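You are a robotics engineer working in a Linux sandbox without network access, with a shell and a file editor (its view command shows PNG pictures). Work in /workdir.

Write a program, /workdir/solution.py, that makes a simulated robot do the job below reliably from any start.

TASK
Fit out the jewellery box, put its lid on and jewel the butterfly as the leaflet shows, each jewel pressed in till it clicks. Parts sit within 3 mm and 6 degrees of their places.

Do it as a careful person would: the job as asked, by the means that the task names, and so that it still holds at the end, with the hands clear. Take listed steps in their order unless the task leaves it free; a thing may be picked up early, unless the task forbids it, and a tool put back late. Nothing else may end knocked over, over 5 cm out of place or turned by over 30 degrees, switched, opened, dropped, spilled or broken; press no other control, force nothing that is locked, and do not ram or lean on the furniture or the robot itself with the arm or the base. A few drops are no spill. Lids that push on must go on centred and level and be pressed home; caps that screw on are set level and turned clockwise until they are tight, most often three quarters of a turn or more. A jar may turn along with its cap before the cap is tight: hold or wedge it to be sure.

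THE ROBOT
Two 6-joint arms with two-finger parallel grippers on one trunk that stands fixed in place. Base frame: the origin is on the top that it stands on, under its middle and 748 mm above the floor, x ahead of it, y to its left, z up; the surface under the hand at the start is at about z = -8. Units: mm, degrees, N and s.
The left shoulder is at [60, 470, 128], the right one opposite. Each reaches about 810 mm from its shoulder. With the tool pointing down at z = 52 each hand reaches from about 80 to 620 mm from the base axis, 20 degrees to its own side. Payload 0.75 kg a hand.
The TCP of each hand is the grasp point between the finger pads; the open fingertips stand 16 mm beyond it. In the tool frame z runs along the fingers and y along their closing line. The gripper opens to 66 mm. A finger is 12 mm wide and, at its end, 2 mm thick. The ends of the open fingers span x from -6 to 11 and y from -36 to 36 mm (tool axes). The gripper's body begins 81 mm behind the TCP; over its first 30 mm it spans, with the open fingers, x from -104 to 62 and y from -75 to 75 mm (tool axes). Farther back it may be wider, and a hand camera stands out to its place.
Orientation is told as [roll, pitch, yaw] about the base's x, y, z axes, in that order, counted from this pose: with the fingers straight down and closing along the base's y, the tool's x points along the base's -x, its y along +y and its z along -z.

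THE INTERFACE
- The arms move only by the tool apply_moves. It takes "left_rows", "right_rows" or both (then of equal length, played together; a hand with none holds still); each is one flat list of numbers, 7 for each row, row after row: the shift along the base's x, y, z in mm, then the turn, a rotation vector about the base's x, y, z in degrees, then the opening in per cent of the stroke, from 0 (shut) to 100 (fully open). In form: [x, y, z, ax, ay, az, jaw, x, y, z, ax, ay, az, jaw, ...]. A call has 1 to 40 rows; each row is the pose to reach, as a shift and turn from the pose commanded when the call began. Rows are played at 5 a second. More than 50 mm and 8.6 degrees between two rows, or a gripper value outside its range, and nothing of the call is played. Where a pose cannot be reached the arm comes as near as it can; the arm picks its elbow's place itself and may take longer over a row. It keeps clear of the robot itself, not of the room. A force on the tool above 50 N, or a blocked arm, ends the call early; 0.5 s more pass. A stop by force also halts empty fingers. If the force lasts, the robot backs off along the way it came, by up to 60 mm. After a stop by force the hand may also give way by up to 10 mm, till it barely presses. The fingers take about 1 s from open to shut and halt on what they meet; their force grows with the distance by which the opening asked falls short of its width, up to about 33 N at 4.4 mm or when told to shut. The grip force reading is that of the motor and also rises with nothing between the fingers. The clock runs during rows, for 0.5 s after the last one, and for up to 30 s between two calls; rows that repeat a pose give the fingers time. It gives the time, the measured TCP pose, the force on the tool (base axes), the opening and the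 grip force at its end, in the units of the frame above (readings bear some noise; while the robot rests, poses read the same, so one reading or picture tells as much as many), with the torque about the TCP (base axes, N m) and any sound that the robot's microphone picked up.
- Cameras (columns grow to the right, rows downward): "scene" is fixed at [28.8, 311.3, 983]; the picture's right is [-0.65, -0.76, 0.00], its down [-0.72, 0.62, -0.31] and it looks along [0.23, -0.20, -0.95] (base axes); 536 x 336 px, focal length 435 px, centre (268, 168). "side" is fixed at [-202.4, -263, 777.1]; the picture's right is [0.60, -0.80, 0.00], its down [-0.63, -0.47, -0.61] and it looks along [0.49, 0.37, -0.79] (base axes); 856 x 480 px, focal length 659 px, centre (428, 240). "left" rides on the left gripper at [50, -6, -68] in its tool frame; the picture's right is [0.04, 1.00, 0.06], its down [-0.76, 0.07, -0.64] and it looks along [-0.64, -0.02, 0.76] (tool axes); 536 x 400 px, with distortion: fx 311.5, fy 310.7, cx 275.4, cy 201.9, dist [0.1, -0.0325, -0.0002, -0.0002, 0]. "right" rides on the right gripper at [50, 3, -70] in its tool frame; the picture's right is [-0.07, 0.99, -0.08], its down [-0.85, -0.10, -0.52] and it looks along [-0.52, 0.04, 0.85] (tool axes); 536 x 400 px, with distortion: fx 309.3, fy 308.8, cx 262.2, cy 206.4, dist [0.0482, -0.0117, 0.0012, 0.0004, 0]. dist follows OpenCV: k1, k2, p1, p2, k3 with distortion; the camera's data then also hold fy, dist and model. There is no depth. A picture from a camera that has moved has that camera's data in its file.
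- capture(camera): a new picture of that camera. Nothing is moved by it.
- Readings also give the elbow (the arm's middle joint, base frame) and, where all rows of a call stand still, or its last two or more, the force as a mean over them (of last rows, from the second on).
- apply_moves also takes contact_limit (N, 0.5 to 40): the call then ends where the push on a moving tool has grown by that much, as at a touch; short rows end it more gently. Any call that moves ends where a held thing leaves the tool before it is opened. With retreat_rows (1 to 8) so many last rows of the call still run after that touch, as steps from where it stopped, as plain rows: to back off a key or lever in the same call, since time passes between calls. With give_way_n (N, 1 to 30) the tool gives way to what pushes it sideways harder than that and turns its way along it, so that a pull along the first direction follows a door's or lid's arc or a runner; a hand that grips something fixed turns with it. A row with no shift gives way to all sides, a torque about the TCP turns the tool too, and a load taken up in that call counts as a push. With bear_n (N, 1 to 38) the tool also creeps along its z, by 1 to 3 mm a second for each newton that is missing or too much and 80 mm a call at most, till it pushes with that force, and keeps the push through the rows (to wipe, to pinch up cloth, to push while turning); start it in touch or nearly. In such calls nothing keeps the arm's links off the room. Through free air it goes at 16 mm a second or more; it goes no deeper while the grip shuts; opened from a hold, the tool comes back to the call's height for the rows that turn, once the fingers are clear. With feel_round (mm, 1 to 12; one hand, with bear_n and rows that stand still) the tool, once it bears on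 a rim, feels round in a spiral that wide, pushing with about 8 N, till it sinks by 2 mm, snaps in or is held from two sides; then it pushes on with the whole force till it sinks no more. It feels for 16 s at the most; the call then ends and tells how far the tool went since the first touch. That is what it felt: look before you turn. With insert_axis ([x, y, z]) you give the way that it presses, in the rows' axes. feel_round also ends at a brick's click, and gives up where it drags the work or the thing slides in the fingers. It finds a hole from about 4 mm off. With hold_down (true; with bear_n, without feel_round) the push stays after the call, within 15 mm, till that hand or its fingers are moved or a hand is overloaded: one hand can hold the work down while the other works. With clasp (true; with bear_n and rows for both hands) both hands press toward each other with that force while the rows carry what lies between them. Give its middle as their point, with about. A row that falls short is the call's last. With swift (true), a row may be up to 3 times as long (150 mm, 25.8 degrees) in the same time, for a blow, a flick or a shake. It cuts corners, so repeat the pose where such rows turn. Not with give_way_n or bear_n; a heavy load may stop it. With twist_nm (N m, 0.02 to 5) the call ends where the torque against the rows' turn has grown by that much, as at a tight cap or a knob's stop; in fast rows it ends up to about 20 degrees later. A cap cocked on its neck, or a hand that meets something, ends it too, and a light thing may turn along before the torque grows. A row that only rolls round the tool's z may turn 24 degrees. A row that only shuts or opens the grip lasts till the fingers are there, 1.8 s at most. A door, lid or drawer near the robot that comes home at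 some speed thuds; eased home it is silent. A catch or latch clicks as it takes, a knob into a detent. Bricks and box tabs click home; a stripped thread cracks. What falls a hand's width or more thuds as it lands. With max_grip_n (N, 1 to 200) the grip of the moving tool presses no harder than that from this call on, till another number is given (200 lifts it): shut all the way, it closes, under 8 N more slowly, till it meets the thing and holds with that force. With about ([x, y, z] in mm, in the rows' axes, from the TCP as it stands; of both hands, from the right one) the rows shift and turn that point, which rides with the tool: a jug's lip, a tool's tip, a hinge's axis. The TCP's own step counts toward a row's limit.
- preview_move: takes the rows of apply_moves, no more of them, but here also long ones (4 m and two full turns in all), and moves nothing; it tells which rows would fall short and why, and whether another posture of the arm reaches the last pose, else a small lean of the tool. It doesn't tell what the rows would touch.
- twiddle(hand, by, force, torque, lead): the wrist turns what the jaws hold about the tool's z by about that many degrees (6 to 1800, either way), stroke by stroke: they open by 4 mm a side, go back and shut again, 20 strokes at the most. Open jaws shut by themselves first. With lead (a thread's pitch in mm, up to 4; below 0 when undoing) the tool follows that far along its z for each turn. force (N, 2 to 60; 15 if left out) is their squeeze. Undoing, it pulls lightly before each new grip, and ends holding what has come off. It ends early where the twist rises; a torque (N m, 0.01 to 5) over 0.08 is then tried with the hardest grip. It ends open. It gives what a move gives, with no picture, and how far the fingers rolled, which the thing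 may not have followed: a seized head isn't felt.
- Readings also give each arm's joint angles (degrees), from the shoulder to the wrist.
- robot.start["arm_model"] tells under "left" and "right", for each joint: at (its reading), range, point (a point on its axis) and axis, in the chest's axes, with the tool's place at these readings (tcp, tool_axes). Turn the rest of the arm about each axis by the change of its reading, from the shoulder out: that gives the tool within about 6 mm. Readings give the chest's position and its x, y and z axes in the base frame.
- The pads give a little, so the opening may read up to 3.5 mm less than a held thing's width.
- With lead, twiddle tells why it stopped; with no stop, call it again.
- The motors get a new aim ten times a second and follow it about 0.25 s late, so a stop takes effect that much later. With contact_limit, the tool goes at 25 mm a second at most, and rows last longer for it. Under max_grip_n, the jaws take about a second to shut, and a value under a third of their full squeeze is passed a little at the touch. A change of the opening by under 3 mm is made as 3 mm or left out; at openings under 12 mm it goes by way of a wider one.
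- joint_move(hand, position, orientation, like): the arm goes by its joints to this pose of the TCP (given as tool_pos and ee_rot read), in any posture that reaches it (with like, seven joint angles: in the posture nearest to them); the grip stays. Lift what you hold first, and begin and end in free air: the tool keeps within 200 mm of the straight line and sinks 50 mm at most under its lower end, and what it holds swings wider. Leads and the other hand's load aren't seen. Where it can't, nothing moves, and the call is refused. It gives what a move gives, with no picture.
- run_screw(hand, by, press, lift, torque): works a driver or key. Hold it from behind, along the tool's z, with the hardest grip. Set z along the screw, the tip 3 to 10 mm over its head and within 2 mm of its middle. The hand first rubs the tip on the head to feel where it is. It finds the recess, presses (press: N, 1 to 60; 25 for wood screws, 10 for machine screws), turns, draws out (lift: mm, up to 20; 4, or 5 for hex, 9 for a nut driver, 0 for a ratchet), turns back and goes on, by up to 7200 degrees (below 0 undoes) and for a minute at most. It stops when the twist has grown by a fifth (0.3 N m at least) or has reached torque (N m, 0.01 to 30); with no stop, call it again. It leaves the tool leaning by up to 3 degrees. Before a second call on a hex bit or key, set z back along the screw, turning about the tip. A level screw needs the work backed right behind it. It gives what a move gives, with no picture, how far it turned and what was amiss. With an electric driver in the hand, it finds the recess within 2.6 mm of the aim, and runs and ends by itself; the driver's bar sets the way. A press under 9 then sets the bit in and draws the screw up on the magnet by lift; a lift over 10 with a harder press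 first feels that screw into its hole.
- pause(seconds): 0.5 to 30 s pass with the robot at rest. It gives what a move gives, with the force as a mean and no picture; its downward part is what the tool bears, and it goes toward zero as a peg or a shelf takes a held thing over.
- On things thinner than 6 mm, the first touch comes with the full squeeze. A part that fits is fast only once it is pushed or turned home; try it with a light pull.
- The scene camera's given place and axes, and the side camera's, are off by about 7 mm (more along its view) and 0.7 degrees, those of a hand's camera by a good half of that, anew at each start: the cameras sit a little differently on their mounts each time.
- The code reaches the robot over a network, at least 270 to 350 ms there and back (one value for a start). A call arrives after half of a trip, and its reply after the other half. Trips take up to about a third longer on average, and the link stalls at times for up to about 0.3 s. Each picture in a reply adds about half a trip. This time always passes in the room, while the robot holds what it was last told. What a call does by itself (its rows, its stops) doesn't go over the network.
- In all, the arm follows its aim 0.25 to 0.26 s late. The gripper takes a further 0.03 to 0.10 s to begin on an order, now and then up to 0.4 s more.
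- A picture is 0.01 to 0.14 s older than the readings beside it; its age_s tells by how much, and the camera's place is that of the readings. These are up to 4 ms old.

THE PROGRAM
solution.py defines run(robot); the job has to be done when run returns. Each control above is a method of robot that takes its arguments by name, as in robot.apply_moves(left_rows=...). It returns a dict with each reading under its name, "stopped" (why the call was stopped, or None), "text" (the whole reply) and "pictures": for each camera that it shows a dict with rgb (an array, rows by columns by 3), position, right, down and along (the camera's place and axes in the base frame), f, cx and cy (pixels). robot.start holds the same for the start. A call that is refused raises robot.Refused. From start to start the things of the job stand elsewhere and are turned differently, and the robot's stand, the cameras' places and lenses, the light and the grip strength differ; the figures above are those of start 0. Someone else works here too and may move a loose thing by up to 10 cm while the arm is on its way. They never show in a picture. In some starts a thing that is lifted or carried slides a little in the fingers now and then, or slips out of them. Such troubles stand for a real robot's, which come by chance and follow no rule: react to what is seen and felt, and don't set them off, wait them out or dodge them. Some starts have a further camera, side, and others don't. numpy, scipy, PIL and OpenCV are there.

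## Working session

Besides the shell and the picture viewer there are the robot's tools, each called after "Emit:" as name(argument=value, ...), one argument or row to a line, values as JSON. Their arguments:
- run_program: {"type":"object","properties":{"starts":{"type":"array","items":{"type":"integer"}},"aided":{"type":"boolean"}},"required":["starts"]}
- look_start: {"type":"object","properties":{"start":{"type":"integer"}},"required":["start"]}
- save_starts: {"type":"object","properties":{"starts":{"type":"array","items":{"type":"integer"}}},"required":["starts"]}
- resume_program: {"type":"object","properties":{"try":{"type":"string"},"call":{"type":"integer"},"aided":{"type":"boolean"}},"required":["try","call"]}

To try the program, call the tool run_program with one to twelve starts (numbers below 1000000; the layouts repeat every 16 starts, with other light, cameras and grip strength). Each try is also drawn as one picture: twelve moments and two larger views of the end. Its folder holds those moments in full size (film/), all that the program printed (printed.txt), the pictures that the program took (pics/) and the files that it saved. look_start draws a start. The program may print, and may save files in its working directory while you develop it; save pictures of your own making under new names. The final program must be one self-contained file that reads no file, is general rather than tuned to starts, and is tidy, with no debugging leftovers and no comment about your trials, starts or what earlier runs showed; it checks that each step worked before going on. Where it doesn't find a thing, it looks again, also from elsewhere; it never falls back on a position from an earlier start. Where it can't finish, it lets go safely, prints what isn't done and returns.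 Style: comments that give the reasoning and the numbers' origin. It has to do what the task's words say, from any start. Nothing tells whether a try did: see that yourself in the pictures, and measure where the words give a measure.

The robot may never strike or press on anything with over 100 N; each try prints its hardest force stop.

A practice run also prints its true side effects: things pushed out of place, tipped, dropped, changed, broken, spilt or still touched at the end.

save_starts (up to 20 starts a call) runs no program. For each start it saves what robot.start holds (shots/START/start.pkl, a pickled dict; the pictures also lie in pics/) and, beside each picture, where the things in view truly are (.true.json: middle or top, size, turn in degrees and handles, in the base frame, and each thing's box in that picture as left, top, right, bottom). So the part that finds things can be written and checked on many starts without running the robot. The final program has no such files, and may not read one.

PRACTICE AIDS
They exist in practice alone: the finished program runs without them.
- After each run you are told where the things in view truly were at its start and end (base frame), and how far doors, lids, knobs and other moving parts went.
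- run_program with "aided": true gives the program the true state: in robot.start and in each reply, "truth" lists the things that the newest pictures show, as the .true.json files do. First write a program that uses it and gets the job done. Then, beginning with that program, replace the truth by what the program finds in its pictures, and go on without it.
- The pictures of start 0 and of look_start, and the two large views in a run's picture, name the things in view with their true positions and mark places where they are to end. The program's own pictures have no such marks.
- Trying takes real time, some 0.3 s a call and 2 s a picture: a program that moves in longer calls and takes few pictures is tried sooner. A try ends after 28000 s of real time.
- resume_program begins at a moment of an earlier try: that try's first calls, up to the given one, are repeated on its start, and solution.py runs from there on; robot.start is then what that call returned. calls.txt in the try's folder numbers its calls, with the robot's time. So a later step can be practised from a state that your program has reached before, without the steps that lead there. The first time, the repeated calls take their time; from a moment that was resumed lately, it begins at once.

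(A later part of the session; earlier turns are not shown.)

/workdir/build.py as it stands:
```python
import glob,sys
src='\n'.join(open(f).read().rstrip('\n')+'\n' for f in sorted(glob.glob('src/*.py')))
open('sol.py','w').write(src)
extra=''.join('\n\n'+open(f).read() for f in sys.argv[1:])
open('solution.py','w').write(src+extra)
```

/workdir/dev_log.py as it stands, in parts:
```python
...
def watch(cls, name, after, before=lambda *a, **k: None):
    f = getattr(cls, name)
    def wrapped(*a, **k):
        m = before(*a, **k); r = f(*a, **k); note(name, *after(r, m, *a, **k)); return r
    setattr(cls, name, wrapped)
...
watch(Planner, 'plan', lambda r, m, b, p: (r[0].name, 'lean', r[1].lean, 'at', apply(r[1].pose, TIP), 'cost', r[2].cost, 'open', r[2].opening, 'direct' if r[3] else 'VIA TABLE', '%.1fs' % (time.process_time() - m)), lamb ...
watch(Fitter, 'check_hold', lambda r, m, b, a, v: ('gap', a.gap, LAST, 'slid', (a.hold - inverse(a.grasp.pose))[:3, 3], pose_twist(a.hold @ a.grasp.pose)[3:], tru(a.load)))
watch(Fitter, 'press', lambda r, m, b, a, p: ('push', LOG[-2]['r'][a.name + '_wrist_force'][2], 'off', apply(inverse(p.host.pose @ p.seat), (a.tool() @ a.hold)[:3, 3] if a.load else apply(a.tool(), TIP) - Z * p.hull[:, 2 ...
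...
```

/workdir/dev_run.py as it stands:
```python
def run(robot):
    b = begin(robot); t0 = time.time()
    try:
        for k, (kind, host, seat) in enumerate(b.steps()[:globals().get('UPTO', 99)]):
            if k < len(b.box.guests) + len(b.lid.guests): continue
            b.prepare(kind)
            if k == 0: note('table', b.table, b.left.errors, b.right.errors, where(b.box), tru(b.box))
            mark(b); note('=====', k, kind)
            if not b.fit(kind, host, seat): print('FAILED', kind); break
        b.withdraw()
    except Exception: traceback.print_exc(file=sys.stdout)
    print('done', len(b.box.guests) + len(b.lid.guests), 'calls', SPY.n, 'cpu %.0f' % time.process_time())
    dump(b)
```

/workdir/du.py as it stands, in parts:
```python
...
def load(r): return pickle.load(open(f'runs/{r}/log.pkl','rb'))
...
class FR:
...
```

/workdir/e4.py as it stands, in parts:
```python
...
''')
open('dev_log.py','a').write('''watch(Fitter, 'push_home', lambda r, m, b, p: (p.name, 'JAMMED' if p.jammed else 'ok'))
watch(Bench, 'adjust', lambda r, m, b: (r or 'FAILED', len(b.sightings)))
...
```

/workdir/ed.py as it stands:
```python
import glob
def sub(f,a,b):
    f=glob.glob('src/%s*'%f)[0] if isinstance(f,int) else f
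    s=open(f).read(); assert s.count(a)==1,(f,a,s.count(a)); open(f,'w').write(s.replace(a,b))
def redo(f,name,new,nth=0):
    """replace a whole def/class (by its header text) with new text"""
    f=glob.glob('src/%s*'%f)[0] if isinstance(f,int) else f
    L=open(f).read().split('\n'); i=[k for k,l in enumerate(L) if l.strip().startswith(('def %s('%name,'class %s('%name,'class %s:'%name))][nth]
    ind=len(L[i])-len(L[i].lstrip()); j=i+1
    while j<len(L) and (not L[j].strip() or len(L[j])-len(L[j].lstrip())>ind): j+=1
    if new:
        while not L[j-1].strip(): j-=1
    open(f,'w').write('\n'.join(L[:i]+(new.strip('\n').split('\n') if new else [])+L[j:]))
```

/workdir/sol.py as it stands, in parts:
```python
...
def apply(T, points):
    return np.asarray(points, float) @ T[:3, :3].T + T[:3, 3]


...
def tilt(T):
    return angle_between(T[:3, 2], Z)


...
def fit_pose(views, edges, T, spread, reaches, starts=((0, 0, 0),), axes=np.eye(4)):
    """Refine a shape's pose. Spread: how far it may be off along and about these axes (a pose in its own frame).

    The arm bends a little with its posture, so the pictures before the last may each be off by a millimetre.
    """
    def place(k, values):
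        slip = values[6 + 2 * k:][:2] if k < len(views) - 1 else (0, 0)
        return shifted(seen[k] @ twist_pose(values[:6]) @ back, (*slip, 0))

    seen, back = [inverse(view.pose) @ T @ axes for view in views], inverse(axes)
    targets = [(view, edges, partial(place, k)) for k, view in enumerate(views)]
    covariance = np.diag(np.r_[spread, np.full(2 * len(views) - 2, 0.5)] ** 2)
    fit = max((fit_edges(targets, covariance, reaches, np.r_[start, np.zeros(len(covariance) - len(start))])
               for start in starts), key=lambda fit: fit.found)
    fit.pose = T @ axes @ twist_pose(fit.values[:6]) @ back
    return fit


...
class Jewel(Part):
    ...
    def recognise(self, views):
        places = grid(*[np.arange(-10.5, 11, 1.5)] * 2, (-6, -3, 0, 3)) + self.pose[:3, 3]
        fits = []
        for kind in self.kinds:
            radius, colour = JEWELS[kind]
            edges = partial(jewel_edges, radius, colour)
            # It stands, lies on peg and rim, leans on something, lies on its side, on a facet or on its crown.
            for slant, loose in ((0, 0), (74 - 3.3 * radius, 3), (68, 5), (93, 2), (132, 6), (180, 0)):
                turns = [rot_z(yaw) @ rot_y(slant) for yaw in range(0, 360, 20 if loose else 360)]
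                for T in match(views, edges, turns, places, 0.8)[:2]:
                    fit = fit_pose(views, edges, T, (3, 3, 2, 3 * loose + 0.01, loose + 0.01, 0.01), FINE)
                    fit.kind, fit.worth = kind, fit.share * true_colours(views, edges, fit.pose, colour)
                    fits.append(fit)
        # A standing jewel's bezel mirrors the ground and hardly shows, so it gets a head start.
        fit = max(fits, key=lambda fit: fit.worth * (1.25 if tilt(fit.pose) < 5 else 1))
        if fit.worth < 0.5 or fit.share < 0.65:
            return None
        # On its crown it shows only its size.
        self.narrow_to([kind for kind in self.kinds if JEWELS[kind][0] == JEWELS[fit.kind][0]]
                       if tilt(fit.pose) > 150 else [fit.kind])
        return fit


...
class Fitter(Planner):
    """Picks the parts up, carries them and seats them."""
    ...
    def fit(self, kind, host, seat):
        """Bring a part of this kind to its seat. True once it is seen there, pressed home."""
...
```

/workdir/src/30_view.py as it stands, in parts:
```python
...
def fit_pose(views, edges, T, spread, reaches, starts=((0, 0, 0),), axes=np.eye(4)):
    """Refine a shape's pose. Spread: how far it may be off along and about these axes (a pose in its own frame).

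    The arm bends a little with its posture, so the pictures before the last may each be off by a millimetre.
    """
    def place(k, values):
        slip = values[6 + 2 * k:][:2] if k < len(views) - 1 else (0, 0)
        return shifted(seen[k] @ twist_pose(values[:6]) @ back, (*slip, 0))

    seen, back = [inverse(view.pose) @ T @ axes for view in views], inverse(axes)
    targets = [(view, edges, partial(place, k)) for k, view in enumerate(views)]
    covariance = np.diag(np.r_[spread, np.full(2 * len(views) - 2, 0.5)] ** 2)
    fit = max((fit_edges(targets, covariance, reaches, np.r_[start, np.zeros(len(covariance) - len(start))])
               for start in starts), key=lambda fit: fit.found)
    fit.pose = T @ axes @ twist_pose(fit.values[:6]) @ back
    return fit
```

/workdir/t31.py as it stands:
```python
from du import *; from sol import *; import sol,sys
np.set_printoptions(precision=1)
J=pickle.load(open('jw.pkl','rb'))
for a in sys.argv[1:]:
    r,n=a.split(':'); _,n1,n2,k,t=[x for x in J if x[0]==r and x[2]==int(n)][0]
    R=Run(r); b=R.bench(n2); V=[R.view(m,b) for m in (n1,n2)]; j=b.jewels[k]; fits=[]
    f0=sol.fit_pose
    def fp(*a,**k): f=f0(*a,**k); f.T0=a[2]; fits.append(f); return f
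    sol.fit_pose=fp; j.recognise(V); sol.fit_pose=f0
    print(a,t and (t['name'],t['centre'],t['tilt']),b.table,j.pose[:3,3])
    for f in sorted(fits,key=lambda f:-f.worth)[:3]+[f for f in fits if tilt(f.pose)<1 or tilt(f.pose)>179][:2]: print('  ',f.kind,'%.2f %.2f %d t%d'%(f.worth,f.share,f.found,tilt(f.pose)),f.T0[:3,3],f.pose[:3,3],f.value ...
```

```bash
cd /workdir && export OMP_NUM_THREADS=1; python3 t31.py 020_start36:682 020_start36:693 020_start36:802 020_start32:682 020_start46:777 | cut -c1-150; sed -i 's/np.full(2 \* len(views) - 2, 0.5)/np.full(2 * len(views) - 2, 1.0)/' sol.py;  python3 t31.py 020_start36:682 020_start36:693 020_start36:802 020_start32:682 020_start46:777 | cut -c1-150
```

```text
020_start36:682 ('small teal jewel', [267.0, -36.0, 8.0], 0) -6.414815785256655 [269.8 -40.1   9.6]
   small teal jewel 0.68 0.69 62 t0 [269.8 -38.6  12.6] [269.7 -40.    9. ] [-0.4 -0.1]
   small teal jewel 0.65 0.67 80 t56 [268.3 -41.6  12.6] [268.2 -41.8  13.6] [-0.3  0.2]
   small teal jewel 0.63 0.64 74 t44 [266.8 -40.1  12.6] [267.6 -40.5  12.2] [-0.  -0.4]
   small teal jewel 0.68 0.69 62 t0 [269.8 -38.6  12.6] [269.7 -40.    9. ] [-0.4 -0.1]
   small teal jewel 0.01 0.76 96 t179 [269.8 -38.6  12.6] [269.8 -39.1   9.3] [0.2 0.4]
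020_start36:693 ('small teal jewel', [267.0, -36.0, 8.0], 0) -6.414815785256655 [268.2 -41.8  13.6]
   small teal jewel 0.70 0.71 63 t0 [269.7 -38.8  10.6] [269.6 -39.9   7.8] [-0.8 -0.1]
   small teal jewel 0.69 0.70 83 t45 [268.2 -40.3  13.6] [267.8 -40.7  12. ] [ 0.1 -0.4]
   small teal jewel 0.64 0.65 77 t54 [268.2 -41.8  13.6] [268.3 -41.7  12.9] [-0.   0.2]
   small teal jewel 0.70 0.71 63 t0 [269.7 -38.8  10.6] [269.6 -39.9   7.8] [-0.8 -0.1]
   small teal jewel 0.01 0.83 105 t179 [269.7 -38.8  10.6] [269.9 -39.2   8.1] [0.2 0.4]
020_start36:802 ('small teal jewel', [298.0, 334.0, 57.0], 0) -6.414815785256655 [301.7 331.8  56. ]
   small teal jewel 0.70 0.70 71 t0 [300.2 331.8  59. ] [301.3 331.9  56.9] [ 0.2 -0.7]
   small teal jewel 0.53 0.55 66 t45 [298.7 331.8  56. ] [298.3 331.7  58. ] [-0.1 -0.3]
   small teal jewel 0.53 0.54 67 t41 [298.7 330.3  59. ] [298.5 330.8  58.4] [-0.  -0.1]
   small teal jewel 0.70 0.70 71 t0 [300.2 331.8  59. ] [301.3 331.9  56.9] [ 0.2 -0.7]
   small teal jewel 0.01 0.75 94 t179 [300.2 331.8  59. ] [301.1 331.4  57.2] [-0.2  0.1]
020_start32:682 ('small teal jewel', [348.0, 212.0, 56.0], 0) -7.341056608002333 [353.9 216.2  56. ]
   small teal jewel 0.71 0.72 65 t0 [352.4 214.7  59. ] [353.5 215.6  56.1] [ 0.2 -0.8]
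   small teal jewel 0.58 0.60 65 t43 [355.4 214.7  59. ] [355.3 215.1  59.3] [ 0.4 -0.1]
   small teal jewel 0.50 0.52 66 t41 [350.9 214.7  59. ] [351.  214.6  59.4] [-0.  -0.3]
   small teal jewel 0.71 0.72 65 t0 [352.4 214.7  59. ] [353.5 215.6  56.1] [ 0.2 -0.8]
   small teal jewel 0.02 0.76 96 t179 [352.4 214.7  59. ] [353.7 215.1  56.4] [-0.1 -0.5]
020_start46:777 ('small blue jewel', [238.0, -58.0, 12.0], 0) -3.2674923787991874 [237.6 -56.7  12.7]
   small blue jewel 0.85 0.86 77 t0 [239.1 -55.2  15.7] [239.4 -56.   16. ] [-0.5  0.5]
   small blue jewel 0.71 0.75 80 t44 [242.1 -53.7  15.7] [240.5 -54.2  18. ] [ 0.1 -0.1]
   small blue jewel 0.65 0.66 79 t40 [239.1 -52.2  15.7] [239.  -52.7  14.3] [0.2 0.6]
   small blue jewel 0.85 0.86 77 t0 [239.1 -55.2  15.7] [239.4 -56.   16. ] [-0.5  0.5]
   small blue jewel 0.06 0.77 97 t179 [239.1 -55.2  15.7] [239.5 -55.1  14.7] [-0.   0.2]
020_start36:682 ('small teal jewel', [267.0, -36.0, 8.0], 0) -6.414815785256655 [269.8 -40.1   9.6]
   small teal jewel 0.85 0.86 77 t0 [269.8 -38.6  12.6] [269.4 -40.6   7.5] [-1.7 -0.3]
   small teal jewel 0.69 0.70 83 t56 [268.3 -41.6  12.6] [268.2 -42.   13.2] [-0.6  0.3]
   small teal jewel 0.59 0.60 69 t45 [266.8 -40.1  12.6] [267.6 -40.8  12.1] [-0.4 -0.1]
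   small teal jewel 0.85 0.86 77 t0 [269.8 -38.6  12.6] [269.4 -40.6   7.5] [-1.7 -0.3]
   small teal jewel 0.01 0.78 98 t179 [269.8 -38.6  12.6] [269.9 -39.    9.6] [0.3 0.5]
020_start36:693 ('small teal jewel', [267.0, -36.0, 8.0], 0) -6.414815785256655 [268.2 -41.8  13.6]
   small teal jewel 0.89 0.90 80 t0 [269.7 -38.8  10.6] [269.3 -40.5   6.2] [-1.8 -0.3]
   small teal jewel 0.68 0.69 78 t44 [268.2 -40.3  13.6] [267.8 -40.5  11.9] [ 0.3 -0.5]
   small teal jewel 0.67 0.67 76 t44 [266.7 -38.8  10.6] [267.1 -40.1  10.2] [-0.9 -0.4]
   small teal jewel 0.89 0.90 80 t0 [269.7 -38.8  10.6] [269.3 -40.5   6.2] [-1.8 -0.3]
   small teal jewel 0.01 0.83 105 t179 [269.7 -38.8  10.6] [270.  -39.1   8.5] [0.4 0.4]
020_start36:802 ('small teal jewel', [298.0, 334.0, 57.0], 0) -6.414815785256655 [301.7 331.8  56. ]
   small teal jewel 0.91 0.95 96 t0 [300.2 331.8  59. ] [302.2 332.5  55. ] [ 0.5 -2. ]
   small teal jewel 0.57 0.58 70 t42 [298.7 330.3  59. ] [297.9 330.9  58.1] [-0.3  0.3]
   small teal jewel 0.52 0.55 67 t41 [298.7 331.8  56. ] [299.4 331.9  57.4] [ 0.4 -1.1]
   small teal jewel 0.91 0.95 96 t0 [300.2 331.8  59. ] [302.2 332.5  55. ] [ 0.5 -2. ]
   small teal jewel 0.01 0.78 98 t179 [300.2 331.8  59. ] [301.1 331.5  57. ] [ 1.2 -0.4]
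020_start32:682 ('small teal jewel', [348.0, 212.0, 56.0], 0) -7.341056608002333 [353.9 216.2  56. ]
   small teal jewel 0.89 0.90 81 t0 [352.4 214.7  59. ] [354.3 216.1  54.3] [ 0.6 -2. ]
   small teal jewel 0.69 0.70 77 t48 [355.4 214.7  59. ] [356.3 216.6  58.3] [ 0.7 -1.8]
   small teal jewel 0.49 0.53 62 t38 [350.9 214.7  59. ] [351.9 214.9  58.4] [ 0.1 -1. ]
   small teal jewel 0.89 0.90 81 t0 [352.4 214.7  59. ] [354.3 216.1  54.3] [ 0.6 -2. ]
   small teal jewel 0.02 0.80 101 t179 [352.4 214.7  59. ] [353.9 215.2  55.9] [ 0.1 -1. ]
020_start46:777 ('small blue jewel', [238.0, -58.0, 12.0], 0) -3.2674923787991874 [237.6 -56.7  12.7]
   small blue jewel 0.86 0.87 78 t0 [239.1 -55.2  15.7] [239.  -56.3  16.9] [-0.9  0.8]
   small blue jewel 0.68 0.70 76 t44 [242.1 -53.7  15.7] [241.3 -54.5  17.2] [0.8 0.3]
   small blue jewel 0.66 0.67 77 t41 [239.1 -52.2  15.7] [238.5 -52.5  15.1] [0.  0.6]
   small blue jewel 0.86 0.87 78 t0 [239.1 -55.2  15.7] [239.  -56.3  16.9] [-0.9  0.8]
   small blue jewel 0.06 0.76 96 t179 [239.1 -55.2  15.7] [239.5 -55.1  14.7] [-0.   0.2]
```

```bash
cd /workdir && cat > /tmp/e5.py <<'E'
from ed import *
sub(30,'np.full(2 * len(views) - 2, 0.5)','np.ones(2 * len(views) - 2)')
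sub(45,'''        # On its crown it shows only its size.''','''        # Face down it shows only its size.''')
sub(45,'if tilt(fit.pose) > 150 else','if tilt(fit.pose) > 115 else')
sub('dev_log.py',"watch(Fitter, 'check_hold', lambda r, m, b, a, v:","watch(Fitter, 'check_hold', lambda r, m, b, a, v, **k:")
E
python3 /tmp/e5.py; python3 build.py dev_log.py dev_run.py; cat t25.py | head -30; cat > t36.py <<'E'
# dry run of plan/way_in with the new code
from du import *; from sol import *; import time
b=Fitter(FR(pickle.load(open('shots/0/start.pkl','rb'))))
for d in b.dividers[:2]:
    for s in d.way_in: print(np.array([np.r_[apply(T,[(-d.half,0,-14),(d.half,0,-14)])[:,[0,2]].ravel()+(d.half,14,-d.half,14),T[1,3]] for T in s[::4]+s[-1:]]))
E
python3 t36.py
```

```text
from du import *; from sol import *
R=Run('018_start35'); n=max(R.looks); b=R.bench(n); print(b.left.limits, b.right.limits)
import itertools
rng=np.random.default_rng(0)
worst=[]
for arm in b.arms:
    P=[]
    for p in [(280,150),(200,400),(340,570),(200,-150),(340,-300),(200,0)]:
        o=[T for T,q in b.viewpoints(arm,np.array([*p,0.]),rng.choice([160,220,300])) if b.hand_gaps(T,66).min()>20]
        P+=[o[k] for k in rng.choice(len(o),min(len(o),12),replace=False)] if o else []
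    for _ in range(400):
        A,B=[P[k] for k in rng.choice(len(P),2,replace=False)]
        arm.q=arm.joints_for(A); got=[]
        arm.follow=lambda path,learn=True: got.extend(path)
        arm.swing(b.lifted(arm,A),b.lifted(arm,B),B)
        Q=np.array([arm.q]+got); fine=np.vstack([np.linspace(a,c,4) for a,c in zip(Q[:-1],Q[1:])])
        Ts=[arm.tool(q) for q in fine]
        worst.append((np.abs(np.diff(Q,axis=0)).max(), min(arm.lowest(T) for T in Ts)-min(arm.lowest(A),arm.lowest(B),b.table+105), min(b.hand_gaps(T,66).min() for T in Ts[::2]), max(T[0,3] for T in Ts)))
        if worst[-1][3]>470 or worst[-1][2]<0 or worst[-1][0]>30: k=np.argmin([b.hand_gaps(T,66).min() for T in Ts]); print(arm.name,np.array(worst[-1]),A[:3,3],B[:3,3],Ts[k][:3,3],b.hand_gaps(Ts[k],66).argmin(),len(b.hand_gaps(Ts[k],66)))
W=np.array(worst); print(np.percentile(W,[0,1,5,50,95,99,100],axis=0))
[[ 4.9  48.    4.7  56.    0.  ]
 [-1.91 28.79 -2.09 36.5   0.  ]
 [ 2.07 27.93  1.93 34.5   0.  ]
 [-1.95 27.07 -2.05 32.5   0.  ]
 [ 2.03 26.21  1.97 30.5   0.  ]
 [-1.4  25.57 -1.43 29.   -1.41]]
[[-1.98 25.36 -2.02 28.5   0.  ]
 [ 2.01 24.5   1.99 26.5   0.  ]
 [-2.   23.64 -2.   24.5   0.  ]
 [ 2.   22.5   2.   22.5   0.  ]
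 [-1.41 21.   -1.41 21.   -1.41]]
[[-2.  20.5 -2.  20.5  0. ]
 [ 2.  18.5  2.  18.5  0. ]
 [-2.  16.5 -2.  16.5  0. ]
 [ 2.  14.5  2.  14.5  0. ]
 [ 0.  13.5  0.  13.5 -2. ]]
[[ 4.94 48.    4.66 56.    0.  ]
 [-1.87 28.79 -2.13 36.5   0.  ]
 [ 2.1  27.93  1.9  34.5   0.  ]
 [-1.93 27.07 -2.07 32.5   0.  ]
 [ 2.04 26.21  1.96 30.5   0.  ]
 [-1.39 25.57 -1.44 29.   -1.41]]
[[-1.98 25.36 -2.02 28.5   0.  ]
 [ 2.01 24.5   1.99 26.5   0.  ]
 [-2.   23.64 -2.   24.5   0.  ]
 [ 2.   22.5   2.   22.5   0.  ]
 [-1.41 21.   -1.41 21.   -1.41]]
[[-2.  20.5 -2.  20.5  0. ]
 [ 2.  18.5  2.  18.5  0. ]
 [-2.  16.5 -2.  16.5  0. ]
 [ 2.  14.5  2.  14.5  0. ]
 [ 0.  13.5  0.  13.5 -2. ]]
```

Emit:
run_program(
  starts=[33,34,38,41,53,55,56,58,59,60,61,62],
  aided=true,
)

```text
start 33: the program ran to its end; ended at 2452 s after 1060 calls; force stops 0; side effects: none; picture: runs/021_start33/film.png
truly, at the start (base frame, mm): walnut jewellery box middle [312.0, 174.0, 23.0], turned 175.0 degrees; butterfly lid middle [324.0, 387.0, 16.0], turned -46.0 degrees; long divider middle [306.0, -86.0, 23.0], turned 81.0 degrees; short divider middle [356.0, -48.0, 23.0], turned 86.0 degrees; short divider middle [398.0, -56.0, 23.0], turned 86.0 degrees; purple ring pad middle [389.0, -180.0, 25.0], turned -61.0 degrees; large teal jewel middle [282.0, 41.0, 8.0], turned 176.0 degrees; large teal jewel middle [280.0, -42.0, 13.0], turned 167.0 degrees; small pink jewel middle [178.0, -125.0, 8.0], turned 132.0 degrees; small pink jewel middle [327.0, 40.0, 8.0], turned -40.0 degrees; small blue jewel middle [274.0, -126.0, 13.0], turned 117.0 degrees; small blue jewel middle [297.0, -198.0, 8.0], turned 60.0 degrees; large purple jewel middle [247.0, -195.0, 8.0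], turned -45.0 degrees; large purple jewel middle [277.0, -84.0, 13.0], turned 26.0 degrees; small teal jewel middle [238.0, -39.0, 13.0], turned 108.0 degrees; small teal jewel middle [414.0, -56.0, 8.0], turned 24.0 degrees
truly, at the end (base frame, mm): walnut jewellery box middle [311.0, 174.0, 23.0], turned 176.0 degrees; butterfly lid middle [312.0, 174.0, 60.0], turned 176.0 degrees; long divider middle [311.0, 174.0, 22.0], turned 176.0 degrees; short divider middle [282.0, 176.0, 22.0], turned -95.0 degrees; short divider middle [340.0, 172.0, 22.0], turned -94.0 degrees; purple ring pad middle [314.0, 202.0, 23.0], turned -2.0 degrees; large teal jewel middle [371.0, 131.0, 62.0], turned 67.0 degrees; large teal jewel middle [247.0, 140.0, 62.0], turned -107.0 degrees; small pink jewel middle [340.0, 152.0, 62.0], turned -4.0 degrees; small pink jewel middle [280.0, 156.0, 62.0], turned 0.0 degrees; small blue jewel middle [253.0, 168.0, 62.0], turned -23.0 degrees; small blue jewel middle [369.0, 160.0, 62.0], turned 116.0 degrees; large purple jewel middle [364.0, 204.0, 62.0], turned 55.0 degrees; large purple jewel middle [264.0, 211.0, 62.0], turned -113.0 degrees; small teal jewel middle [287.0, 192.0, 62.0], turned -16.0 degrees; small teal jewel middle [339.0, 188.0, 62.0], turned -160.0 degrees
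the left arm fell short: stopped in row 6 (left hand): the held thing left the tool; the commanded pose is now the measured one; looking again
the lid is no longer where it was; looking again
done 15 calls 1060 cpu 129

start 34: the program ran to its end; ended at 2127 s after 963 calls; force stops 0; side effects: none; picture: runs/021_start34/film.png
truly, at the start (base frame, mm): walnut jewellery box middle [218.0, 207.0, 23.0], turned -175.0 degrees; butterfly lid middle [275.0, 429.0, 17.0], turned 66.0 degrees; long divider middle [292.0, -86.0, 23.0], turned 92.0 degrees; short divider middle [321.0, -43.0, 23.0], turned 92.0 degrees; short divider middle [351.0, -42.0, 23.0], turned 92.0 degrees; purple ring pad middle [358.0, -176.0, 25.0], turned -74.0 degrees; large teal jewel middle [306.0, 49.0, 8.0], turned -93.0 degrees; large teal jewel middle [208.0, -174.0, 14.0], turned 151.0 degrees; small pink jewel middle [243.0, -4.0, 13.0], turned -138.0 degrees; small pink jewel middle [248.0, -130.0, 13.0], turned 55.0 degrees; small blue jewel middle [353.0, 50.0, 8.0], turned 170.0 degrees; small blue jewel middle [267.0, -239.0, 7.0], turned 0.0 degrees; large purple jewel middle [246.0, -88.0, 14.0], turned -151.0 degrees; large purple jewel middle [212.0, 42.0, 8.0], turned -27.0 degrees; small teal jewel middle [206.0, -132.0, 13.0], turned -20.0 degrees; small teal jewel middle [204.0, -90.0, 13.0], turned 64.0 degrees
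truly, at the end (base frame, mm): walnut jewellery box middle [218.0, 208.0, 23.0], turned -175.0 degrees; butterfly lid middle [218.0, 207.0, 61.0], turned -175.0 degrees; long divider middle [218.0, 208.0, 22.0], turned -175.0 degrees; short divider middle [246.0, 210.0, 22.0], turned 95.0 degrees; short divider middle [189.0, 206.0, 22.0], turned 95.0 degrees; purple ring pad middle [216.0, 236.0, 24.0], turned 4.0 degrees; large teal jewel middle [283.0, 174.0, 63.0], turned 166.0 degrees; large teal jewel middle [160.0, 164.0, 63.0], turned -145.0 degrees; small pink jewel middle [250.0, 190.0, 62.0], turned -59.0 degrees; small pink jewel middle [190.0, 185.0, 62.0], turned -146.0 degrees; small blue jewel middle [161.0, 192.0, 62.0], turned -172.0 degrees; small blue jewel middle [277.0, 202.0, 62.0], turned 22.0 degrees; large purple jewel middle [265.0, 245.0, 63.0], turned 153.0 degrees; large purple jewel middle [166.0, 237.0, 63.0], turned 126.0 degrees; small teal jewel middle [243.0, 225.0, 62.0], turned 178.0 degrees; small teal jewel middle [191.0, 221.0, 62.0], turned 113.0 degrees
done 15 calls 963 cpu 109

start 38: the program ran to its end; ended at 2171 s after 964 calls; force stops 0; side effects: none; picture: runs/021_start38/film.png
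truly, at the start (base frame, mm): walnut jewellery box middle [310.0, 168.0, 20.0], turned 152.0 degrees; butterfly lid middle [287.0, 452.0, 13.0], turned -54.0 degrees; long divider middle [309.0, -76.0, 20.0], turned 87.0 degrees; short divider middle [341.0, -36.0, 20.0], turned 87.0 degrees; short divider middle [371.0, -38.0, 20.0], turned 87.0 degrees; purple ring pad middle [357.0, -194.0, 18.0], turned -40.0 degrees; large teal jewel middle [265.0, -32.0, 10.0], turned 88.0 degrees; large teal jewel middle [263.0, -74.0, 10.0], turned 115.0 degrees; small pink jewel middle [261.0, -116.0, 10.0], turned -97.0 degrees; small pink jewel middle [290.0, 55.0, 4.0], turned -116.0 degrees; small blue jewel middle [223.0, -30.0, 10.0], turned -132.0 degrees; small blue jewel middle [263.0, -184.0, 3.0], turned -81.0 degrees; large purple jewel middle [200.0, -209.0, 5.0], turned 104.0 degrees; large purple jewel middle [226.0, 12.0, 10.0], turned -141.0 degrees; small teal jewel middle [219.0, -113.0, 10.0], turned 147.0 degrees; small teal jewel middle [397.0, 52.0, 4.0], turned -180.0 degrees
truly, at the end (base frame, mm): walnut jewellery box middle [311.0, 168.0, 20.0], turned 151.0 degrees; butterfly lid middle [312.0, 168.0, 57.0], turned 151.0 degrees; long divider middle [311.0, 168.0, 19.0], turned 151.0 degrees; short divider middle [286.0, 182.0, 19.0], turned 61.0 degrees; short divider middle [336.0, 154.0, 19.0], turned 61.0 degrees; purple ring pad middle [326.0, 193.0, 20.0], turned -29.0 degrees; large teal jewel middle [348.0, 105.0, 59.0], turned 164.0 degrees; large teal jewel middle [239.0, 164.0, 59.0], turned 71.0 degrees; small pink jewel middle [276.0, 164.0, 59.0], turned 23.0 degrees; small pink jewel middle [329.0, 136.0, 59.0], turned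 -11.0 degrees; small blue jewel middle [256.0, 187.0, 59.0], turned 4.0 degrees; small blue jewel middle [358.0, 131.0, 59.0], turned 53.0 degrees; large purple jewel middle [372.0, 173.0, 59.0], turned 36.0 degrees; large purple jewel middle [284.0, 221.0, 59.0], turned -66.0 degrees; small teal jewel middle [342.0, 169.0, 59.0], turned -4.0 degrees; small teal jewel middle [297.0, 194.0, 59.0], turned -180.0 degrees
done 15 calls 964 cpu 103

start 41: the program ran to its end; ended at 1301 s after 509 calls; force stops 0; side effects: none; picture: runs/021_start41/film.png
truly, at the start (base frame, mm): walnut jewellery box middle [348.0, 143.0, 18.0], turned -179.0 degrees; butterfly lid middle [345.0, 354.0, 11.0], turned 56.0 degrees; long divider middle [332.0, -59.0, 18.0], turned 86.0 degrees; short divider middle [365.0, -19.0, 18.0], turned 86.0 degrees; short divider middle [407.0, -16.0, 18.0], turned 85.0 degrees; purple ring pad middle [374.0, -128.0, 20.0], turned 63.0 degrees; large teal jewel middle [289.0, -14.0, 9.0], turned 126.0 degrees; large teal jewel middle [286.0, -56.0, 9.0], turned 59.0 degrees; small pink jewel middle [188.0, -112.0, 3.0], turned -43.0 degrees; small pink jewel middle [284.0, -98.0, 8.0], turned 144.0 degrees; small blue jewel middle [244.0, -53.0, 8.0], turned 3.0 degrees; small blue jewel middle [343.0, -194.0, 3.0], turned -178.0 degrees; large purple jewel middle [239.0, -137.0, 9.0], turned 164.0 degrees; large purple jewel middle [250.0, 31.0, 9.0], turned -175.0 degrees; small teal jewel middle [292.0, 28.0, 8.0], turned 17.0 degrees; small teal jewel middle [247.0, -11.0, 8.0], turned -35.0 degrees
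truly, at the end (base frame, mm): walnut jewellery box middle [349.0, 143.0, 18.0], turned -179.0 degrees; butterfly lid middle [350.0, 143.0, 55.0], turned -179.0 degrees; long divider middle [349.0, 142.0, 17.0], turned -179.0 degrees; short divider middle [321.0, 142.0, 17.0], turned 91.0 degrees; short divider middle [379.0, 143.0, 17.0], turned -89.0 degrees; purple ring pad middle [350.0, 171.0, 18.0], turned -176.0 degrees; large teal jewel middle [289.0, -14.0, 9.0], turned 126.0 degrees; large teal jewel middle [286.0, -56.0, 9.0], turned 59.0 degrees; small pink jewel middle [188.0, -112.0, 3.0], turned -43.0 degrees; small pink jewel middle [320.0, 122.0, 57.0], turned -93.0 degrees; small blue jewel middle [245.0, -53.0, 8.0], turned 3.0 degrees; small blue jewel middle [343.0, -194.0, 3.0], turned -178.0 degrees; large purple jewel middle [239.0, -137.0, 9.0], turned 164.0 degrees; large purple jewel middle [250.0, 30.0, 9.0], turned -175.0 degrees; small teal jewel middle [292.0, 28.0, 8.0], turned 17.0 degrees; small teal jewel middle [247.0, -12.0, 8.0], turned -35.0 degrees
the jewel is no longer where it was; looking again
the jewel is no longer where it was; looking again
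the jewel is no longer where it was; looking again
the jewel is no longer where it was; looking again
the jewel is no longer where it was; looking again
the jewel is no longer where it was; looking again
FAILED small pink jewel
done 6 calls 509 cpu 81

start 53: the program ran to its end; ended at 1946 s after 843 calls; force stops 0; side effects: none; picture: runs/021_start53/film.png
truly, at the start (base frame, mm): walnut jewellery box middle [219.0, 3.0, 16.0], turned 91.0 degrees; butterfly lid middle [222.0, 268.0, 10.0], turned -76.0 degrees; long divider middle [295.0, -300.0, 16.0], turned 85.0 degrees; short divider middle [328.0, -260.0, 16.0], turned 85.0 degrees; short divider middle [348.0, -263.0, 16.0], turned 86.0 degrees; purple ring pad middle [344.0, -388.0, 18.0], turned 41.0 degrees; large teal jewel middle [211.0, -176.0, 1.0], turned 92.0 degrees; large teal jewel middle [249.0, -296.0, 7.0], turned -151.0 degrees; small pink jewel middle [203.0, -334.0, 6.0], turned 103.0 degrees; small pink jewel middle [293.0, -156.0, 1.0], turned -77.0 degrees; small blue jewel middle [207.0, -292.0, 6.0], turned 124.0 degrees; small blue jewel middle [242.0, -379.0, 6.0], turned -168.0 degrees; large purple jewel middle [200.0, -376.0, 7.0], turned 13.0 degrees; large purple jewel middle [252.0, -254.0, 7.0], turned 44.0 degrees; small teal jewel middle [211.0, -250.0, 6.0], turned 167.0 degrees; small teal jewel middle [245.0, -338.0, 6.0], turned 80.0 degrees
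truly, at the end (base frame, mm): walnut jewellery box middle [222.0, 9.0, 16.0], turned 92.0 degrees; butterfly lid middle [222.0, 10.0, 54.0], turned 92.0 degrees; long divider middle [222.0, 9.0, 15.0], turned 91.0 degrees; short divider middle [222.0, -19.0, 15.0], turned 2.0 degrees; short divider middle [221.0, 38.0, 15.0], turned -178.0 degrees; purple ring pad middle [253.0, 9.0, 17.0], turned 92.0 degrees; large teal jewel middle [186.0, -53.0, 56.0], turned -132.0 degrees; large teal jewel middle [183.0, 71.0, 56.0], turned -150.0 degrees; small pink jewel middle [201.0, 39.0, 55.0], turned 165.0 degrees; small pink jewel middle [203.0, -21.0, 55.0], turned 179.0 degrees; small blue jewel middle [211.0, 68.0, 55.0], turned 80.0 degrees; small blue jewel middle [214.0, -48.0, 55.0], turned 89.0 degrees; large purple jewel middle [258.0, -39.0, 56.0], turned -105.0 degrees; large purple jewel middle [255.0, 61.0, 56.0], turned -45.0 degrees; small teal jewel middle [238.0, 36.0, 55.0], turned -72.0 degrees; small teal jewel middle [239.0, -16.0, 55.0], turned -158.0 degrees
no hand can get at the jewel; looking again
done 15 calls 843 cpu 99

start 55: the program ran to its end; ended at 2260 s after 1012 calls; force stops 0; side effects: none; picture: runs/021_start55/film.png
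truly, at the start (base frame, mm): walnut jewellery box middle [297.0, 223.0, 20.0], turned 91.0 degrees; butterfly lid middle [263.0, 436.0, 13.0], turned -168.0 degrees; long divider middle [274.0, -89.0, 20.0], turned 95.0 degrees; short divider middle [300.0, -44.0, 20.0], turned 95.0 degrees; short divider middle [330.0, -42.0, 20.0], turned 95.0 degrees; purple ring pad middle [352.0, -182.0, 21.0], turned 48.0 degrees; large teal jewel middle [193.0, -180.0, 10.0], turned -32.0 degrees; large teal jewel middle [228.0, -93.0, 10.0], turned -164.0 degrees; small pink jewel middle [186.0, -97.0, 10.0], turned -144.0 degrees; small pink jewel middle [309.0, 54.0, 4.0], turned -131.0 degrees; small blue jewel middle [203.0, 45.0, 4.0], turned 141.0 degrees; small blue jewel middle [231.0, -135.0, 10.0], turned -140.0 degrees; large purple jewel middle [178.0, -13.0, 10.0], turned 166.0 degrees; large purple jewel middle [163.0, 37.0, 5.0], turned -177.0 degrees; small teal jewel middle [190.0, -139.0, 10.0], turned -64.0 degrees; small teal jewel middle [235.0, -177.0, 10.0], turned 41.0 degrees
truly, at the end (base frame, mm): walnut jewellery box middle [297.0, 223.0, 20.0], turned 91.0 degrees; butterfly lid middle [296.0, 224.0, 57.0], turned 91.0 degrees; long divider middle [297.0, 223.0, 19.0], turned -89.0 degrees; short divider middle [297.0, 194.0, 19.0], turned 1.0 degrees; short divider middle [297.0, 251.0, 19.0], turned 1.0 degrees; purple ring pad middle [327.0, 224.0, 20.0], turned -90.0 degrees; large teal jewel middle [257.0, 285.0, 59.0], turned 136.0 degrees; large teal jewel middle [259.0, 161.0, 59.0], turned -72.0 degrees; small pink jewel middle [277.0, 193.0, 59.0], turned -38.0 degrees; small pink jewel middle [276.0, 253.0, 59.0], turned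 -100.0 degrees; small blue jewel middle [285.0, 281.0, 59.0], turned -143.0 degrees; small blue jewel middle [287.0, 165.0, 59.0], turned 101.0 degrees; large purple jewel middle [331.0, 174.0, 59.0], turned 124.0 degrees; large purple jewel middle [330.0, 274.0, 59.0], turned -147.0 degrees; small teal jewel middle [312.0, 198.0, 59.0], turned 101.0 degrees; small teal jewel middle [312.0, 250.0, 59.0], turned 27.0 degrees
the jewel is no longer where it was; looking again
done 15 calls 1012 cpu 116

start 56: the program ran to its end; ended at 2049 s after 912 calls; force stops 0; side effects: none; picture: runs/021_start56/film.png
truly, at the start (base frame, mm): walnut jewellery box middle [293.0, 136.0, 16.0], turned 95.0 degrees; butterfly lid middle [279.0, 439.0, 10.0], turned -77.0 degrees; long divider middle [326.0, -104.0, 16.0], turned 96.0 degrees; short divider middle [362.0, -71.0, 16.0], turned -95.0 degrees; short divider middle [391.0, -64.0, 16.0], turned 95.0 degrees; purple ring pad middle [397.0, -164.0, 18.0], turned -9.0 degrees; large teal jewel middle [230.0, -30.0, 7.0], turned 169.0 degrees; large teal jewel middle [276.0, -67.0, 7.0], turned 133.0 degrees; small pink jewel middle [238.0, -113.0, 6.0], turned -169.0 degrees; small pink jewel middle [203.0, 16.0, 1.0], turned 82.0 degrees; small blue jewel middle [243.0, -155.0, 6.0], turned 28.0 degrees; small blue jewel middle [285.0, -151.0, 6.0], turned -47.0 degrees; large purple jewel middle [247.0, -197.0, 7.0], turned 107.0 degrees; large purple jewel middle [280.0, -109.0, 7.0], turned 62.0 degrees; small teal jewel middle [289.0, -192.0, 6.0], turned -16.0 degrees; small teal jewel middle [234.0, -71.0, 6.0], turned -156.0 degrees
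truly, at the end (base frame, mm): walnut jewellery box middle [294.0, 137.0, 16.0], turned 95.0 degrees; butterfly lid middle [295.0, 137.0, 54.0], turned 95.0 degrees; long divider middle [294.0, 137.0, 15.0], turned 95.0 degrees; short divider middle [297.0, 109.0, 15.0], turned -175.0 degrees; short divider middle [292.0, 166.0, 15.0], turned 5.0 degrees; large teal jewel middle [252.0, 195.0, 56.0], turned -96.0 degrees; large teal jewel middle [263.0, 72.0, 56.0], turned -87.0 degrees; small pink jewel middle [272.0, 165.0, 55.0], turned 122.0 degrees; small pink jewel middle [278.0, 105.0, 55.0], turned 177.0 degrees; small blue jewel middle [280.0, 194.0, 55.0], turned 33.0 degrees; small blue jewel middle [290.0, 78.0, 55.0], turned 170.0 degrees; large purple jewel middle [324.0, 190.0, 56.0], turned 81.0 degrees; large purple jewel middle [333.0, 90.0, 56.0], turned -82.0 degrees; small teal jewel middle [313.0, 112.0, 55.0], turned 170.0 degrees; small teal jewel middle [309.0, 164.0, 55.0], turned -106.0 degrees; pink napkin middle [313.0, -382.0, 7.0], its own corners [[274.0, -411.0, -8.0], [223.0, -348.0, -8.0], [280.0, -270.0, -8.0], [420.0, -473.0, -8.0]], 32% lying open
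the lid is no longer where it was; looking again
done 15 calls 912 cpu 101

start 58: the program ran to its end; ended at 2237 s after 993 calls; force stops 0; side effects: none; picture: runs/021_start58/film.png
truly, at the start (base frame, mm): walnut jewellery box middle [213.0, 184.0, 24.0], turned -85.0 degrees; butterfly lid middle [285.0, 423.0, 18.0], turned -106.0 degrees; long divider middle [294.0, -84.0, 24.0], turned 86.0 degrees; short divider middle [326.0, -44.0, 24.0], turned 88.0 degrees; short divider middle [356.0, -45.0, 24.0], turned 88.0 degrees; purple ring pad middle [332.0, -142.0, 26.0], turned -178.0 degrees; large teal jewel middle [167.0, 32.0, 10.0], turned -16.0 degrees; large teal jewel middle [296.0, 49.0, 10.0], turned -174.0 degrees; small pink jewel middle [285.0, -202.0, 8.0], turned 168.0 degrees; small pink jewel middle [250.0, 39.0, 9.0], turned -36.0 degrees; small blue jewel middle [247.0, -125.0, 14.0], turned -124.0 degrees; small blue jewel middle [206.0, -81.0, 14.0], turned -5.0 degrees; large purple jewel middle [203.0, -165.0, 15.0], turned 110.0 degrees; large purple jewel middle [250.0, -41.0, 15.0], turned 21.0 degrees; small teal jewel middle [208.0, -39.0, 14.0], turned 71.0 degrees; small teal jewel middle [245.0, -167.0, 14.0], turned -23.0 degrees
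truly, at the end (base frame, mm): walnut jewellery box middle [212.0, 185.0, 24.0], turned -85.0 degrees; butterfly lid middle [213.0, 184.0, 62.0], turned -85.0 degrees; long divider middle [212.0, 185.0, 23.0], turned -85.0 degrees; short divider middle [214.0, 156.0, 23.0], turned -175.0 degrees; short divider middle [210.0, 214.0, 23.0], turned 5.0 degrees; purple ring pad middle [184.0, 181.0, 25.0], turned 92.0 degrees; large teal jewel middle [256.0, 125.0, 64.0], turned -72.0 degrees; large teal jewel middle [245.0, 249.0, 64.0], turned 145.0 degrees; small pink jewel middle [230.0, 216.0, 63.0], turned -178.0 degrees; small pink jewel middle [235.0, 156.0, 63.0], turned -168.0 degrees; small blue jewel middle [218.0, 243.0, 63.0], turned 36.0 degrees; small blue jewel middle [228.0, 127.0, 63.0], turned -151.0 degrees; large purple jewel middle [175.0, 231.0, 64.0], turned -31.0 degrees; large purple jewel middle [183.0, 131.0, 64.0], turned -95.0 degrees; small teal jewel middle [195.0, 209.0, 63.0], turned 158.0 degrees; small teal jewel middle [199.0, 157.0, 63.0], turned 176.0 degrees
done 15 calls 993 cpu 123

start 59: the program ran to its end; ended at 2684 s after 1147 calls; force stops 0; side effects: none; picture: runs/021_start59/film.png
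truly, at the start (base frame, mm): walnut jewellery box middle [350.0, 194.0, 23.0], turned -16.0 degrees; butterfly lid middle [277.0, 440.0, 17.0], turned 79.0 degrees; long divider middle [328.0, -57.0, 24.0], turned 88.0 degrees; short divider middle [361.0, -17.0, 24.0], turned 86.0 degrees; short divider middle [391.0, -19.0, 24.0], turned 86.0 degrees; purple ring pad middle [370.0, -126.0, 25.0], turned 166.0 degrees; large teal jewel middle [285.0, -12.0, 14.0], turned 66.0 degrees; large teal jewel middle [282.0, -54.0, 14.0], turned -82.0 degrees; small pink jewel middle [238.0, -94.0, 13.0], turned -73.0 degrees; small pink jewel middle [374.0, 73.0, 8.0], turned -131.0 degrees; small blue jewel middle [243.0, -10.0, 13.0], turned -13.0 degrees; small blue jewel middle [277.0, -138.0, 13.0], turned 98.0 degrees; large purple jewel middle [235.0, -135.0, 14.0], turned -158.0 degrees; large purple jewel middle [246.0, 32.0, 14.0], turned -60.0 degrees; small teal jewel middle [279.0, -96.0, 13.0], turned 105.0 degrees; small teal jewel middle [240.0, -52.0, 13.0], turned -87.0 degrees
truly, at the end (base frame, mm): walnut jewellery box middle [350.0, 193.0, 23.0], turned -16.0 degrees; butterfly lid middle [350.0, 194.0, 61.0], turned -16.0 degrees; long divider middle [350.0, 193.0, 22.0], turned -16.0 degrees; short divider middle [378.0, 185.0, 22.0], turned -106.0 degrees; short divider middle [323.0, 202.0, 22.0], turned 74.0 degrees; purple ring pad middle [342.0, 163.0, 24.0], turned -16.0 degrees; large teal jewel middle [301.0, 248.0, 63.0], turned 5.0 degrees; large teal jewel middle [420.0, 213.0, 63.0], turned -97.0 degrees; small pink jewel middle [384.0, 205.0, 62.0], turned 167.0 degrees; small pink jewel middle [327.0, 222.0, 62.0], turned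 133.0 degrees; small blue jewel middle [408.0, 188.0, 62.0], turned -13.0 degrees; small blue jewel middle [297.0, 220.0, 62.0], turned 140.0 degrees; large purple jewel middle [389.0, 148.0, 63.0], turned 37.0 degrees; large purple jewel middle [292.0, 175.0, 63.0], turned -30.0 degrees; small teal jewel middle [321.0, 186.0, 62.0], turned -167.0 degrees; small teal jewel middle [371.0, 171.0, 62.0], turned -87.0 degrees
the lid is no longer where it was; looking again
done 15 calls 1147 cpu 197

start 60: the program ran to its end; ended at 1945 s after 806 calls; force stops 0; side effects: none; picture: runs/021_start60/film.png
truly, at the start (base frame, mm): walnut jewellery box middle [266.0, 6.0, 17.0], turned 172.0 degrees; butterfly lid middle [245.0, 264.0, 11.0], turned 120.0 degrees; long divider middle [331.0, -241.0, 17.0], turned 91.0 degrees; short divider middle [360.0, -198.0, 17.0], turned 91.0 degrees; short divider middle [401.0, -206.0, 17.0], turned 90.0 degrees; purple ring pad middle [379.0, -306.0, 19.0], turned 18.0 degrees; large teal jewel middle [241.0, -159.0, 8.0], turned -161.0 degrees; large teal jewel middle [246.0, -327.0, 8.0], turned -145.0 degrees; small pink jewel middle [245.0, -285.0, 7.0], turned -70.0 degrees; small pink jewel middle [283.0, -158.0, 7.0], turned 36.0 degrees; small blue jewel middle [220.0, -114.0, 2.0], turned -27.0 degrees; small blue jewel middle [300.0, -353.0, 2.0], turned -14.0 degrees; large purple jewel middle [285.0, -242.0, 8.0], turned 58.0 degrees; large purple jewel middle [275.0, -114.0, 3.0], turned -162.0 degrees; small teal jewel middle [287.0, -284.0, 7.0], turned 168.0 degrees; small teal jewel middle [390.0, -110.0, 2.0], turned 115.0 degrees
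truly, at the end (base frame, mm): walnut jewellery box middle [266.0, 9.0, 17.0], turned 171.0 degrees; butterfly lid middle [267.0, 9.0, 55.0], turned 171.0 degrees; long divider middle [266.0, 9.0, 16.0], turned -9.0 degrees; short divider middle [238.0, 13.0, 16.0], turned 82.0 degrees; short divider middle [295.0, 4.0, 16.0], turned -99.0 degrees; purple ring pad middle [271.0, 38.0, 18.0], turned 172.0 degrees; large teal jewel middle [323.0, -37.0, 57.0], turned 79.0 degrees; large teal jewel middle [200.0, -19.0, 57.0], turned -3.0 degrees; small pink jewel middle [235.0, -6.0, 56.0], turned 43.0 degrees; small pink jewel middle [294.0, -15.0, 56.0], turned -62.0 degrees; small blue jewel middle [208.0, 8.0, 56.0], turned 131.0 degrees; small blue jewel middle [323.0, -9.0, 56.0], turned 53.0 degrees; large purple jewel middle [223.0, 50.0, 57.0], turned -55.0 degrees; large purple jewel middle [322.0, 36.0, 57.0], turned 145.0 degrees; small teal jewel middle [244.0, 29.0, 56.0], turned -94.0 degrees; small teal jewel middle [295.0, 21.0, 57.0], turned -89.0 degrees
done 15 calls 806 cpu 94

start 61: the program ran to its end; ended at 2070 s after 868 calls; force stops 0; side effects: none; picture: runs/021_start61/film.png
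truly, at the start (base frame, mm): walnut jewellery box middle [263.0, 138.0, 21.0], turned 44.0 degrees; butterfly lid middle [284.0, 441.0, 15.0], turned -148.0 degrees; long divider middle [342.0, -87.0, 22.0], turned 93.0 degrees; short divider middle [370.0, -43.0, 22.0], turned 93.0 degrees; short divider middle [400.0, -42.0, 22.0], turned -87.0 degrees; purple ring pad middle [435.0, -201.0, 18.0], turned -40.0 degrees; large teal jewel middle [250.0, -7.0, 12.0], turned -103.0 degrees; large teal jewel middle [258.0, -175.0, 12.0], turned 58.0 degrees; small pink jewel middle [254.0, -91.0, 11.0], turned 5.0 degrees; small pink jewel middle [298.0, -131.0, 11.0], turned 100.0 degrees; small blue jewel middle [292.0, -5.0, 11.0], turned -87.0 degrees; small blue jewel middle [326.0, -207.0, 6.0], turned -53.0 degrees; large purple jewel middle [296.0, -89.0, 12.0], turned -51.0 degrees; large purple jewel middle [294.0, -47.0, 12.0], turned 5.0 degrees; small teal jewel middle [252.0, -49.0, 11.0], turned -44.0 degrees; small teal jewel middle [256.0, -133.0, 11.0], turned -161.0 degrees
truly, at the end (base frame, mm): walnut jewellery box middle [263.0, 138.0, 21.0], turned 43.0 degrees; butterfly lid middle [263.0, 139.0, 59.0], turned 43.0 degrees; long divider middle [262.0, 138.0, 20.0], turned 43.0 degrees; short divider middle [283.0, 158.0, 20.0], turned 134.0 degrees; short divider middle [241.0, 119.0, 20.0], turned -47.0 degrees; purple ring pad middle [283.0, 115.0, 22.0], turned -137.0 degrees; large teal jewel middle [281.0, 209.0, 61.0], turned 14.0 degrees; large teal jewel middle [191.0, 124.0, 61.0], turned 87.0 degrees; small pink jewel middle [271.0, 174.0, 60.0], turned -56.0 degrees; small pink jewel middle [227.0, 133.0, 60.0], turned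 129.0 degrees; small blue jewel middle [298.0, 186.0, 60.0], turned -14.0 degrees; small blue jewel middle [214.0, 106.0, 60.0], turned -84.0 degrees; large purple jewel middle [250.0, 80.0, 61.0], turned 67.0 degrees; large purple jewel middle [322.0, 149.0, 61.0], turned -72.0 degrees; small teal jewel middle [292.0, 145.0, 60.0], turned 15.0 degrees; small teal jewel middle [255.0, 109.0, 60.0], turned -87.0 degrees
done 15 calls 868 cpu 102

start 62: the program ran to its end; ended at 2507 s after 1090 calls; force stops 0; side effects: none; picture: runs/021_start62/film.png
truly, at the start (base frame, mm): walnut jewellery box middle [274.0, 239.0, 22.0], turned -85.0 degrees; butterfly lid middle [312.0, 539.0, 15.0], turned -177.0 degrees; long divider middle [289.0, -22.0, 22.0], turned 84.0 degrees; short divider middle [334.0, 8.0, 22.0], turned 86.0 degrees; short divider middle [353.0, 13.0, 22.0], turned 84.0 degrees; purple ring pad middle [348.0, -121.0, 23.0], turned -148.0 degrees; large teal jewel middle [210.0, 70.0, 12.0], turned -63.0 degrees; large teal jewel middle [243.0, -18.0, 12.0], turned -89.0 degrees; small pink jewel middle [202.0, -13.0, 12.0], turned -6.0 degrees; small pink jewel middle [263.0, 110.0, 7.0], turned -6.0 degrees; small blue jewel middle [239.0, -59.0, 12.0], turned 144.0 degrees; small blue jewel middle [288.0, -156.0, 7.0], turned 77.0 degrees; large purple jewel middle [204.0, -124.0, 7.0], turned -111.0 degrees; large purple jewel middle [248.0, 24.0, 12.0], turned -10.0 degrees; small teal jewel middle [197.0, -55.0, 12.0], turned -147.0 degrees; small teal jewel middle [206.0, 29.0, 12.0], turned 38.0 degrees
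truly, at the end (base frame, mm): walnut jewellery box middle [274.0, 238.0, 22.0], turned -85.0 degrees; butterfly lid middle [275.0, 237.0, 59.0], turned -85.0 degrees; long divider middle [275.0, 238.0, 21.0], turned -85.0 degrees; short divider middle [272.0, 266.0, 21.0], turned -175.0 degrees; short divider middle [277.0, 209.0, 21.0], turned -175.0 degrees; purple ring pad middle [247.0, 233.0, 22.0], turned 93.0 degrees; large teal jewel middle [307.0, 302.0, 61.0], turned -88.0 degrees; large teal jewel middle [319.0, 179.0, 61.0], turned 156.0 degrees; small pink jewel middle [298.0, 209.0, 61.0], turned 119.0 degrees; small pink jewel middle [292.0, 269.0, 61.0], turned 180.0 degrees; small blue jewel middle [291.0, 180.0, 61.0], turned 89.0 degrees; small blue jewel middle [280.0, 296.0, 61.0], turned -5.0 degrees; large purple jewel middle [237.0, 283.0, 61.0], turned -140.0 degrees; large purple jewel middle [246.0, 184.0, 61.0], turned -19.0 degrees; small teal jewel middle [257.0, 261.0, 61.0], turned 143.0 degrees; small teal jewel middle [262.0, 209.0, 61.0], turned 148.0 degrees
the lid is no longer where it was; looking again
done 15 calls 1090 cpu 173
```

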